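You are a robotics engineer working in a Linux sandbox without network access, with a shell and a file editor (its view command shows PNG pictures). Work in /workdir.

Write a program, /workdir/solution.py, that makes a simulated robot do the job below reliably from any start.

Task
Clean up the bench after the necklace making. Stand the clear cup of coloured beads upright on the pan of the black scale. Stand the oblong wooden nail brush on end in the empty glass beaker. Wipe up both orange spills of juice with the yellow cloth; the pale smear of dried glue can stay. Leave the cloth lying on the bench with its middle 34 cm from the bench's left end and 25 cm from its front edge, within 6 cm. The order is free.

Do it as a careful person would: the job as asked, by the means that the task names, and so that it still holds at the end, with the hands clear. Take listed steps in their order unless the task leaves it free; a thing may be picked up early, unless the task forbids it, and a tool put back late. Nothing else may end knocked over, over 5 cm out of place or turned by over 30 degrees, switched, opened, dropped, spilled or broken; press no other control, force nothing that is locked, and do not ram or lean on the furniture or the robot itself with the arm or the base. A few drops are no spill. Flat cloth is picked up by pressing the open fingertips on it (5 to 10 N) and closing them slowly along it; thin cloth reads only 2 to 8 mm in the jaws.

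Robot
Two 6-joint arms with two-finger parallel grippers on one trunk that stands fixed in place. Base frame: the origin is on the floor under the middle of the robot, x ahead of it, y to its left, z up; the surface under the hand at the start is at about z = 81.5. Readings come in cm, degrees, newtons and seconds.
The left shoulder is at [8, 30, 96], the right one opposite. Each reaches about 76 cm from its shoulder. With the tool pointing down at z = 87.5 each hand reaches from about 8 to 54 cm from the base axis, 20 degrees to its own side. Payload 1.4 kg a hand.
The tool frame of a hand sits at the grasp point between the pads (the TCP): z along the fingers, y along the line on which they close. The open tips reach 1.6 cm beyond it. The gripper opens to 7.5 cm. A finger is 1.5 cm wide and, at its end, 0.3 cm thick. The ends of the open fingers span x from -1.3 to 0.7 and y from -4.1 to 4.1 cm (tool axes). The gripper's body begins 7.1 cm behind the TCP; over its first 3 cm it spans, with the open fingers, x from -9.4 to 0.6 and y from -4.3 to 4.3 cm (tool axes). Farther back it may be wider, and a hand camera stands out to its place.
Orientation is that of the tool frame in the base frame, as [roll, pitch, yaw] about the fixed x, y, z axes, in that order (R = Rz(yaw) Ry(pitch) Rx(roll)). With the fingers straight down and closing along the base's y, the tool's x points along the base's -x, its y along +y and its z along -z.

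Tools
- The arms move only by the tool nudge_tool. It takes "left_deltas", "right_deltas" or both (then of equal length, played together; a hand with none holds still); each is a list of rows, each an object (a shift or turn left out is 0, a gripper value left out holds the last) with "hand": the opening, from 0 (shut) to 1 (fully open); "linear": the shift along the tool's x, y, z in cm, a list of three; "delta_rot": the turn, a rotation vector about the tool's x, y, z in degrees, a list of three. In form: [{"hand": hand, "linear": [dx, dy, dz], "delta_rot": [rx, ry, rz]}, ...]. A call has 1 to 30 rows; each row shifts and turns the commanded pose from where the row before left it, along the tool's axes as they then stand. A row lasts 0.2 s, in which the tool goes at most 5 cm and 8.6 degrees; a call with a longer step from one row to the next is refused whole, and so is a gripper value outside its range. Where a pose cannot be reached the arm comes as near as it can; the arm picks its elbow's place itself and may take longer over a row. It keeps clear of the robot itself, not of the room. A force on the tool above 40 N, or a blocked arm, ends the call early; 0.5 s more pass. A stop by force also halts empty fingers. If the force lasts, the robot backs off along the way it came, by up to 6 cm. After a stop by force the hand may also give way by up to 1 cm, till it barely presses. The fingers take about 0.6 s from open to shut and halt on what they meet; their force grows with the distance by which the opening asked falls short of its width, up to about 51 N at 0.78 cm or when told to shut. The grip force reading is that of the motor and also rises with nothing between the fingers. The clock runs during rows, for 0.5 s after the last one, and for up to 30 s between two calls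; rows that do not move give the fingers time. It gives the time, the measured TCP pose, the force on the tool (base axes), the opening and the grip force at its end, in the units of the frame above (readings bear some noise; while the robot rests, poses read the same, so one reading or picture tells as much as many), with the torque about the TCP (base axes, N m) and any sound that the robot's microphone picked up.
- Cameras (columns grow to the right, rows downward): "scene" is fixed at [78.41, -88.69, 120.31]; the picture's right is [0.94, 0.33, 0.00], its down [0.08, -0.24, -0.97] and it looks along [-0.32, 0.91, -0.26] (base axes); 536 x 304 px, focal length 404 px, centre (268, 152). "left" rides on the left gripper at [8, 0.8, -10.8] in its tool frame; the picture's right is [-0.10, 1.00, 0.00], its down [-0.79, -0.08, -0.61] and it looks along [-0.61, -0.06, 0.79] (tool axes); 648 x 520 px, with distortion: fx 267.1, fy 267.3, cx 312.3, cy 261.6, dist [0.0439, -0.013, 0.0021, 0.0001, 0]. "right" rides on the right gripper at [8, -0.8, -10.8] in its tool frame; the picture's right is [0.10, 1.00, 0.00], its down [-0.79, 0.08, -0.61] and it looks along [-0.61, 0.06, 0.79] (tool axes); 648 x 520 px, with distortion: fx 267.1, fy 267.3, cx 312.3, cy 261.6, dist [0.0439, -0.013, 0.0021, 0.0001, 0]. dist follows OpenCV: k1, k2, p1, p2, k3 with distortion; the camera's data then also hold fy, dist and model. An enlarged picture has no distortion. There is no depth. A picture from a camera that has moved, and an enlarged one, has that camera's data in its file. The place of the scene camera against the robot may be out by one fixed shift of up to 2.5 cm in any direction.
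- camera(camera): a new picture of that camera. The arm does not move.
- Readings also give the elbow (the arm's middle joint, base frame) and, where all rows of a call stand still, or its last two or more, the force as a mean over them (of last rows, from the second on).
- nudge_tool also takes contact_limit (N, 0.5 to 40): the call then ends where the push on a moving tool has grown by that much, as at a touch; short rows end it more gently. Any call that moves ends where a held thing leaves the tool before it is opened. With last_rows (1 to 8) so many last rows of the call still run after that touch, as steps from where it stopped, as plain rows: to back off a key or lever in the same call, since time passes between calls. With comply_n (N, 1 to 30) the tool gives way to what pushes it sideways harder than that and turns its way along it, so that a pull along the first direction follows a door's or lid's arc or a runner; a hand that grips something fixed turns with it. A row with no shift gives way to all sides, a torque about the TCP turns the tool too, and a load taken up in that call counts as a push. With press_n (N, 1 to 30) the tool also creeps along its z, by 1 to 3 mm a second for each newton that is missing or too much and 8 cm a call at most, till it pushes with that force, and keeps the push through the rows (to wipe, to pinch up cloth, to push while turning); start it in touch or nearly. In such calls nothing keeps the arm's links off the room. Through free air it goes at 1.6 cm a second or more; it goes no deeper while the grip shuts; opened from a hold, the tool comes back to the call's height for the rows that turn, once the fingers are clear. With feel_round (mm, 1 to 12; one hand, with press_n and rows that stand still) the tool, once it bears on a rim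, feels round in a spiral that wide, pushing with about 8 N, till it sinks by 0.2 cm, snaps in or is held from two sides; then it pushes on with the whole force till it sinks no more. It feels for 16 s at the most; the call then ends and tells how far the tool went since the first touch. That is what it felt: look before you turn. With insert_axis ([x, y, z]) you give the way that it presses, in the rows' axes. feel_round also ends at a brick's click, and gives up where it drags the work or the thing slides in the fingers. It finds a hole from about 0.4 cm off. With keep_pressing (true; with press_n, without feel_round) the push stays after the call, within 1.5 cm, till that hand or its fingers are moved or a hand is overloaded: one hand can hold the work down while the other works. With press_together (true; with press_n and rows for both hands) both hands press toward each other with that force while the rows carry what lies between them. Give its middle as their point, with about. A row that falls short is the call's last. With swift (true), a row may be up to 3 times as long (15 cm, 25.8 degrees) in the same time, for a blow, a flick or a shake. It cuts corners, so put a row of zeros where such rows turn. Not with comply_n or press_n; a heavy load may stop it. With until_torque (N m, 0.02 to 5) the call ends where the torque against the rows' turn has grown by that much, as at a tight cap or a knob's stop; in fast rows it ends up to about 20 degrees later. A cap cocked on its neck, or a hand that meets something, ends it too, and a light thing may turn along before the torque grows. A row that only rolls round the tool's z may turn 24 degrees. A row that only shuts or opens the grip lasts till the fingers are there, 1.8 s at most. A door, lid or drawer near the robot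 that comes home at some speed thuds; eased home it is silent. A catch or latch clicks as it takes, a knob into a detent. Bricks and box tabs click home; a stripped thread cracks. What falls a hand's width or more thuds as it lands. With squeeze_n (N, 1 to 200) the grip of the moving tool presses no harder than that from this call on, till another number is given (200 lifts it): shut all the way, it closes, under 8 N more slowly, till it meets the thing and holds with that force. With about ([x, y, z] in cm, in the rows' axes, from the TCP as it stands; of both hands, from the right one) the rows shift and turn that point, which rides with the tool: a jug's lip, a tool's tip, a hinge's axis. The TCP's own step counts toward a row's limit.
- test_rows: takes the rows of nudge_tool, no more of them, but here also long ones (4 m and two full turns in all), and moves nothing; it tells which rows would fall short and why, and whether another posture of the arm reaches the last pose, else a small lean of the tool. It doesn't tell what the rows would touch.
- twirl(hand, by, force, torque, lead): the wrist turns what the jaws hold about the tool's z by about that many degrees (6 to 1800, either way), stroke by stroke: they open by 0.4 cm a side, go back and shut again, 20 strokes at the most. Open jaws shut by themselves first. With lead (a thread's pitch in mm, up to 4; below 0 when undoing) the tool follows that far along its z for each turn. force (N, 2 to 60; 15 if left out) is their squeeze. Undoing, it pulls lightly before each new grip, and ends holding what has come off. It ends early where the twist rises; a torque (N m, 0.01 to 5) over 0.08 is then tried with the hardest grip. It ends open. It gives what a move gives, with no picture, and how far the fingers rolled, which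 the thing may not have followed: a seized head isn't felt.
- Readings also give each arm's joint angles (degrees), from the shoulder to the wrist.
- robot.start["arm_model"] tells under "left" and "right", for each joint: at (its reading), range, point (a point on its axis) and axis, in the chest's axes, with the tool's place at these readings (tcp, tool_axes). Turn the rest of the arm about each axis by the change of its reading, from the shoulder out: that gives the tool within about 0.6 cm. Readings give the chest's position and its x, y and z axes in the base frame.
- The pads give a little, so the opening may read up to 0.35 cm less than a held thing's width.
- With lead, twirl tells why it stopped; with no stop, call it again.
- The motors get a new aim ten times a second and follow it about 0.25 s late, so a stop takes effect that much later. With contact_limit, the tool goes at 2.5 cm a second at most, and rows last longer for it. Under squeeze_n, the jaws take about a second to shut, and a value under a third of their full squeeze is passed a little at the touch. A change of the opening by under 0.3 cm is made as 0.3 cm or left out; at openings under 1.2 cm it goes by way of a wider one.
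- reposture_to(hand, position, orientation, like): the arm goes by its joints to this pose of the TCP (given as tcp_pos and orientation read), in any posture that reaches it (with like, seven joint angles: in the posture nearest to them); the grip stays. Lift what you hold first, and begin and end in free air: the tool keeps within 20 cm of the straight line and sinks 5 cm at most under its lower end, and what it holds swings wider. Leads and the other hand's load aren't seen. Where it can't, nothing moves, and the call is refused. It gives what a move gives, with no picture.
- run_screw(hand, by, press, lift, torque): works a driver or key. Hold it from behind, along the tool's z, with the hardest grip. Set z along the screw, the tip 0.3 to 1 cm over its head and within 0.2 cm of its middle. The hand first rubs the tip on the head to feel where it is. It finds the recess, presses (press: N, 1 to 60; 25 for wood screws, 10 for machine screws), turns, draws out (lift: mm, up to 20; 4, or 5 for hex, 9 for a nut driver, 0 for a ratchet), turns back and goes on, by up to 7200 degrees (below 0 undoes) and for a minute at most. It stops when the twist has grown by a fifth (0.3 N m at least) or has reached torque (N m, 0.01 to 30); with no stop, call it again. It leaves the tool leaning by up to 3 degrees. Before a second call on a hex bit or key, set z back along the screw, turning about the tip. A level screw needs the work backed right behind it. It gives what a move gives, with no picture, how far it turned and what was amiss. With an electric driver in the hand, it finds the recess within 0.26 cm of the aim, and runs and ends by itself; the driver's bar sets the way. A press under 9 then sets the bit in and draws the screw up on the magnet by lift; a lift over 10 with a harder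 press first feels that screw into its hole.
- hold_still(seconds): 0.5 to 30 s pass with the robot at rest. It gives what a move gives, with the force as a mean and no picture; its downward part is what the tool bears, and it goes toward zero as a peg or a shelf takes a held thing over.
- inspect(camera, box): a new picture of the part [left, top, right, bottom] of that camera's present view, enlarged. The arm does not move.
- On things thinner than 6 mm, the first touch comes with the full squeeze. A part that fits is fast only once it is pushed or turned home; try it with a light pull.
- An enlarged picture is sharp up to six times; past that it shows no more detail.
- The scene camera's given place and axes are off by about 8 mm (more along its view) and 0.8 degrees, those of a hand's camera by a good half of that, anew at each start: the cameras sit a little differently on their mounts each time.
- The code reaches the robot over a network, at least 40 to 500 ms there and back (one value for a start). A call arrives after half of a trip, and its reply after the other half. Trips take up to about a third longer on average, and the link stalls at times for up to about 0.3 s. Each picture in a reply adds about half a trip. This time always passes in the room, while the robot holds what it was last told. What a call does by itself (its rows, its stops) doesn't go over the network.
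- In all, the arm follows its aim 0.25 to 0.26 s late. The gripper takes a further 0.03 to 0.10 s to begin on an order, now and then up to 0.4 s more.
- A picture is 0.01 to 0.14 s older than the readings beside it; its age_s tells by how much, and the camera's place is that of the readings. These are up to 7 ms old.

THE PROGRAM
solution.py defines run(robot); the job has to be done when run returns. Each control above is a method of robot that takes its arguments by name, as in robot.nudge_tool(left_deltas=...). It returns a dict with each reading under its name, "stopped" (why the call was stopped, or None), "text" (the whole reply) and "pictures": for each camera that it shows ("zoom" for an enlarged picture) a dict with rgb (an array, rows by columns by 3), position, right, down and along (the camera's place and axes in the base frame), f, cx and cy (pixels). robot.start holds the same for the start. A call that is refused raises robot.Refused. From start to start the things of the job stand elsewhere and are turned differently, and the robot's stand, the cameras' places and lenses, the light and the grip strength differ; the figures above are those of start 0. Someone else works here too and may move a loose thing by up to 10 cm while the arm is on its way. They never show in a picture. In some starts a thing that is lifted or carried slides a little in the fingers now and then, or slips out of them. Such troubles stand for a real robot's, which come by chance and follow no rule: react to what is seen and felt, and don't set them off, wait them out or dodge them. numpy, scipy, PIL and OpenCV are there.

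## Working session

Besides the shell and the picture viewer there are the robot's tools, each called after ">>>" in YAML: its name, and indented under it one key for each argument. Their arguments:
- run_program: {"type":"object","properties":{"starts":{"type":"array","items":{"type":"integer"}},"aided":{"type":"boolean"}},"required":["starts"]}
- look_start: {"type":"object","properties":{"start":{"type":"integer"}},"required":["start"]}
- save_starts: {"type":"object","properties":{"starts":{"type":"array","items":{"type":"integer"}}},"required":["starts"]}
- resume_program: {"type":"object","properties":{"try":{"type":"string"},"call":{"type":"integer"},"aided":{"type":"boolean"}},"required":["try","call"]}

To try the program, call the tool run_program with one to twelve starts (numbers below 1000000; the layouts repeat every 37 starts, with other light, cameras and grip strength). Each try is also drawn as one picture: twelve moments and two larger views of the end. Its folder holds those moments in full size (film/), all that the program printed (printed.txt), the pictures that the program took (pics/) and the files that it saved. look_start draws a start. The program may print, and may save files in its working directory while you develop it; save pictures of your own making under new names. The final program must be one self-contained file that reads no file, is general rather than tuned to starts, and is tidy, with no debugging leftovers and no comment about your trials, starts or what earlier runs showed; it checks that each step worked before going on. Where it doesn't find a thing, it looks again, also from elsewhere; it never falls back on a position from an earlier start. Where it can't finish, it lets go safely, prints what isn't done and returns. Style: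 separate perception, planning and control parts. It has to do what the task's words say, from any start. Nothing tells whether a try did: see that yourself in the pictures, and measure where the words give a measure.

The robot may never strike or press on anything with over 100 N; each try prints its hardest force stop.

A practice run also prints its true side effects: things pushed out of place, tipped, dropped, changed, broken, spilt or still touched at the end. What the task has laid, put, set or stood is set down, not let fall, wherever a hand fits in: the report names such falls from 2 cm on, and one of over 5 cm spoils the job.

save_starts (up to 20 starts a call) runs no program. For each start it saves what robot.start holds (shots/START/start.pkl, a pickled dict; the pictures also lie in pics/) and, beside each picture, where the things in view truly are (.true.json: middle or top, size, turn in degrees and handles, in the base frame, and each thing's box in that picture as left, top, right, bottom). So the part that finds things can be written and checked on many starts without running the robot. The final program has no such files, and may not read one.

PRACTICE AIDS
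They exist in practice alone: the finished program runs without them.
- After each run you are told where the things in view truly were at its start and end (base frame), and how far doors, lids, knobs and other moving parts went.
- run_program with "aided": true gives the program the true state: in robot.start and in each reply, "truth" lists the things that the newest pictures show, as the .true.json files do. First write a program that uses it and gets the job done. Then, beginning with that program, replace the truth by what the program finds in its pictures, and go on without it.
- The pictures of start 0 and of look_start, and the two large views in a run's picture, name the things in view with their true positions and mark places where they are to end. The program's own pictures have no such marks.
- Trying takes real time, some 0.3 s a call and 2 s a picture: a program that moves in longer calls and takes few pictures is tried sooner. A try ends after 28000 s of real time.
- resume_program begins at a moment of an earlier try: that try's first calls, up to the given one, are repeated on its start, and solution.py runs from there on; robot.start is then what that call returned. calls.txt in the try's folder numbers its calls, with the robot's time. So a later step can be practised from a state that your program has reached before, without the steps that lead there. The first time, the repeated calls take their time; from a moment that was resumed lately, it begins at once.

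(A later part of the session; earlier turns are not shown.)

```bash
cd /workdir && ls && cat src/p1_geometry.py && cat /tmp/main.py && cat dev/rec.py
```

```text
dev
pics
runs
shots
solution.py
src
start0
view
"""Clears the bench: cup onto the scale, brush into the beaker, spills wiped, cloth laid down.

Lengths are in cm and angles in degrees, in the robot's base frame unless said otherwise.
"""
from dataclasses import dataclass, field

import cv2
import numpy as np
from scipy.ndimage import map_coordinates
from scipy.optimize import least_squares, minimize
from scipy.spatial import cKDTree
from scipy.spatial.transform import Rotation

# ======================================================================================
# The job, the sizes of its things, and the robot's geometry
# ======================================================================================

BENCH_Z = 81.5
CLOTH_FROM_LEFT, CLOTH_FROM_FRONT = 34.0, 25.0

CUP_HEIGHT, CUP_RIM_RADIUS, CUP_FOOT_RADIUS, BEAD_LEVEL = 8.5, 3.7, 2.7, 2.8
BEAKER_HEIGHT, BEAKER_RADIUS = 9.5, 3.5
BRUSH_LENGTH, BRUSH_WIDTH, BRUSH_HEIGHT, BRUSH_BLOCK = 9.5, 3.6, 3.4, 1.9
SCALE_LENGTH, SCALE_WIDTH, SCALE_HEIGHT, PAN_OFFSET = 22.0, 17.0, 1.8, 1.8

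SIDES = ("left", "right")
FULL_OPENING = 7.5
X, Y, Z = np.eye(3)


class Trouble(Exception):
    """A step did not work; the caller may recover and try again."""


def rot(axis, degrees):
    """Rotation matrices about the unit vector `axis`, one for each angle."""
    angle = np.radians(np.asarray(degrees, float))[..., None, None]
    cross = np.cross(np.eye(3), axis)
    return np.eye(3) + np.sin(angle) * cross + (1 - np.cos(angle)) * (cross @ cross)


def heading(degrees):
    """The level unit vector with this compass angle."""
    return rot(Z, degrees) @ X


def bearing(vector):
    return np.degrees(np.arctan2(vector[..., 1], vector[..., 0]))


def unit(vectors):
    return vectors / np.linalg.norm(vectors, axis=-1, keepdims=True)


def at_height(point, z):
    return np.array([point[0], point[1], z])


def level_distance(a, b):
    return np.linalg.norm(np.asarray(a)[..., :2] - np.asarray(b)[..., :2], axis=-1)


def tool_axes(yaw, tilt):
    """Fingers down, then swung by `tilt` towards the heading `yaw`, away from the camera."""
    return rot(Z, yaw) @ rot(Y, 180 - np.asarray(tilt, float))


@dataclass
class Pose:
    p: np.ndarray
    R: np.ndarray

    def apply(self, points):
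        return self.p + np.asarray(points, float) @ self.R.T

    def local(self, points):
        return (np.asarray(points, float) - self.p) @ self.R

    def times(self, other):
        return Pose(self.apply(other.p), self.R @ other.R)

    def inverse(self):
        return Pose(-self.p @ self.R, self.R.T)

    def shifted(self, vector):
        return Pose(self.p + vector, self.R)

    def backed(self, distance):
        return self.shifted(-distance * self.R[:, 2])

    def turn_to(self, other):
        """The turn to the other pose, as a rotation vector in this pose's axes."""
        return Rotation.from_matrix(self.R.T @ other.R).as_rotvec(degrees=True)

    def line_to(self, other, step, turn):
        """Evenly spaced poses after this one, up to the other."""
        twist = self.turn_to(other)
        count = int(np.ceil(max(np.linalg.norm(other.p - self.p) / step,
                                np.linalg.norm(twist) / turn, 1)))
        return [Pose(self.p + t * (other.p - self.p),
                     self.R @ Rotation.from_rotvec(t * twist, degrees=True).as_matrix())
                for t in np.arange(1, count + 1) / count]


class ArmModel:
    """Kinematics of one arm. Joints: base, shoulder, elbow, wrist pitch, wrist yaw, roll."""

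    SHOULDER, UPPER_ARM, FOREARM, ELBOW_BEND, WRIST = 2.0, 26.4, 25.22, 13.76, 7.39
    WRIST_TO_TCP = np.array([4.4, 0.0, 16.65])
    LEAST_ELBOW = 26.0

    def __init__(self, side, start):
        model = start["arm_model"][side]
        self.sign = 1.0 if side == "left" else -1.0
        self.base = at_height(model["point"][0], model["point"][1][2]) + start["chest position"]
        self.low, self.high = np.delete(np.array(model["range"]), 2, axis=0).T
        self.low[2] = self.LEAST_ELBOW
        self.offset = np.zeros(6)   # true joint angles minus the motors' readings

    def chain(self, q):
        """Elbow, wrist pitch joint, wrist centre, forearm-side wrist axes, TCP, tool axes."""
        q = np.asarray(q, float)
        plane = rot(Z, -self.sign * q[..., 0])
        pitch = q[..., 1] + q[..., 2] + q[..., 3]

        def link(length, angle):
            return length * (plane @ rot(Y, angle))[..., 2]

        elbow = self.base + link(self.SHOULDER, 90) + link(self.UPPER_ARM, q[..., 1])
        joint = elbow + link(self.FOREARM, q[..., 1] + q[..., 2] - self.ELBOW_BEND)
        wrist = joint + link(self.WRIST, pitch)
        wrist_axes = plane @ rot(Y, pitch)
        axes = (wrist_axes @ rot(X, -self.sign * (q[..., 4] - 90))
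                @ rot(Z, -self.sign * q[..., 5]))
        return elbow, joint, wrist, wrist_axes, wrist + axes @ self.WRIST_TO_TCP, axes

    def pose(self, q):
        return Pose(*self.chain(q)[4:])

    def joints(self, pose):
        """Joint angles for a pose or a stack of poses; NaN where it is out of reach."""
        wrist = pose.p - pose.R @ self.WRIST_TO_TCP - self.base
        swing = bearing(wrist)
        axes = rot(Z, -swing) @ pose.R
        pitch = np.degrees(np.arctan2(axes[..., 0, 2], axes[..., 2, 2])) % 360
        side = np.degrees(np.arcsin(np.clip(-axes[..., 1, 2], -1, 1)))
        roll = bearing((rot(X, -side) @ rot(Y, -pitch) @ axes)[..., 0])
        out = (np.hypot(wrist[..., 0], wrist[..., 1]) - self.SHOULDER
               - self.WRIST * np.sin(np.radians(pitch)))
        up = wrist[..., 2] - self.WRIST * np.cos(np.radians(pitch))
        cosine = ((out ** 2 + up ** 2 - self.UPPER_ARM ** 2 - self.FOREARM ** 2)
                  / (2 * self.UPPER_ARM * self.FOREARM))
        bend = np.arccos(np.where(np.abs(cosine) < 1, cosine, np.nan))
        shoulder = np.degrees(np.arctan2(out, up) - np.arctan2(
            self.FOREARM * np.sin(bend), self.UPPER_ARM + self.FOREARM * np.cos(bend)))
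        elbow = np.degrees(bend) + self.ELBOW_BEND
        return np.stack([-self.sign * swing, shoulder, elbow, pitch - shoulder - elbow,
                         90 - self.sign * side, -self.sign * roll], axis=-1)

    def slack(self, q):
        """Degrees left to the nearest joint limit; negative where there is no such posture."""
        read = q - self.offset
        return np.nan_to_num(np.minimum(read - self.low, self.high - read).min(axis=-1), nan=-99)

    def axes_of_joints(self, q):
        """How the tool turns for one degree of base, pitch, wrist yaw and roll (columns)."""
        _, _, _, wrist_axes, _, axes = self.chain(q)
        return np.stack([-self.sign * Z, wrist_axes[:, 1], -self.sign * wrist_axes[:, 0],
                         -self.sign * axes[:, 2]], axis=1)


def finger_corners(opening):
    """Corner points of each finger in the tool frame, shape (2, n, 3)."""
    outline = [(0.6, 1.6, 0.3), (-0.8, 1.6, 0.3), (0.6, -1.0, 0.9), (-3.9, -2.0, 1.2),
               (0.6, -4.8, 2.4), (-6.5, -3.7, 1.8), (-9.6, -4.8, 2.4), (0.6, -7.3, 2.4),
               (-9.6, -6.5, 2.4)]
    return np.array([[(x, side * (opening / 2 + out), z) for x, z, thick in outline
                      for out in (0, thick)] for side in (-1, 1)])


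def box_corners(low, high):
    return np.array([(x, y, z) for x in (low[0], high[0]) for y in (low[1], high[1])
                     for z in (low[2], high[2])], float)


GRIPPER_BODY = box_corners((-9.4, -4.3, -9.9), (0.7, 4.3, -5.6))


def run(robot):
    st=robot.start
    for side in SIDES:
        A=ArmModel(side,st); r=[st]
        def meas(): return Pose(np.array(r[0][side+'_tcp_pos']),Rotation.from_euler('xyz',r[0][side+'_orientation'],degrees=True).as_matrix())
        def follow(P):
            a=meas(); rows=[]
            for w in P:
                for b in a.line_to(w,4.5,8):
                    rows.append(dict(linear=list(a.local(b.p)),delta_rot=list(a.turn_to(b)))); a=b
            for i in range(0,len(rows),30): r[0]=robot.nudge_tool(**{side+'_deltas':rows[i:i+30]})
            print(side,meas().p,meas().p-P[-1].p,[k for k in r[0] if 'reach' in k],r[0]['stopped'])
        def joint(q):
            q0=A.joints(meas()); n=int(np.abs(q-q0).max()/7)+1
            follow([A.pose(q0+(q-q0)*i/n) for i in range(1,n+1)])
        p=meas(); up=Pose(p.p+9*Z,tool_axes(0,12)); 
        if A.slack(A.joints(up))<3: up=Pose(p.p+9*Z,tool_axes(0,22))
        follow([up])
        for q in ([0,22,58,75,90,0],[50,5,89,84,90,20],[20,0,94,84,90,0],[-15,0,94,84,90,0],[-50,5,89,84,90,-30]):
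            q=np.array(q,float)
            if side=='right': q[5]*=1
            joint(q); robot.camera(camera=side)


# ---- development recorder
import pickle as _pk, sys as _sys, time as _tm, traceback as _tb
_run = run
class _Rec:
    def __init__(s, robot):
        s._r = robot; s.start = robot.start; s.Refused = robot.Refused; s._f = open('rec.pkl', 'wb'); s._n = 0; s._put('start', {}, robot.start)
    def _put(s, name, kw, r):
        r = dict(r)
        r['pictures'] = {c: {**p, 'rgb': cv2.imencode('.png', p['rgb'])[1]} for c, p in r.get('pictures', {}).items()}
        _pk.dump((name, kw, r), s._f); s._f.flush()
        if 'time' in r: _Out.t = r['time']
        _Out.n = s._n; s._n += 1
    def __getattr__(s, name):
        def f(**kw):
            r = getattr(s._r, name)(**kw); s._put(name, kw, r); return r
        return f
class _Out:
    t = 0; n = 0
    def __init__(s): s.f = open('out.txt', 'w', buffering=1); s.new = True
    def write(s, x):
        if s.new: s.f.write(f'[{_Out.n} {_Out.t:.0f}s] ')
        s.f.write(x); s.new = x.endswith('\n')
    def flush(s): pass
def run(robot):
    old = _sys.stdout; _sys.stdout = _Out(); t0 = _tm.time()
    np.set_printoptions(suppress=True, precision=2, linewidth=200)
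    try: _run(_Rec(robot))
    except Exception: print(_tb.format_exc()); raise
    finally:
        print('real', round(_tm.time() - t0), 'cpu', round(_tm.process_time())); _sys.stdout = old
```

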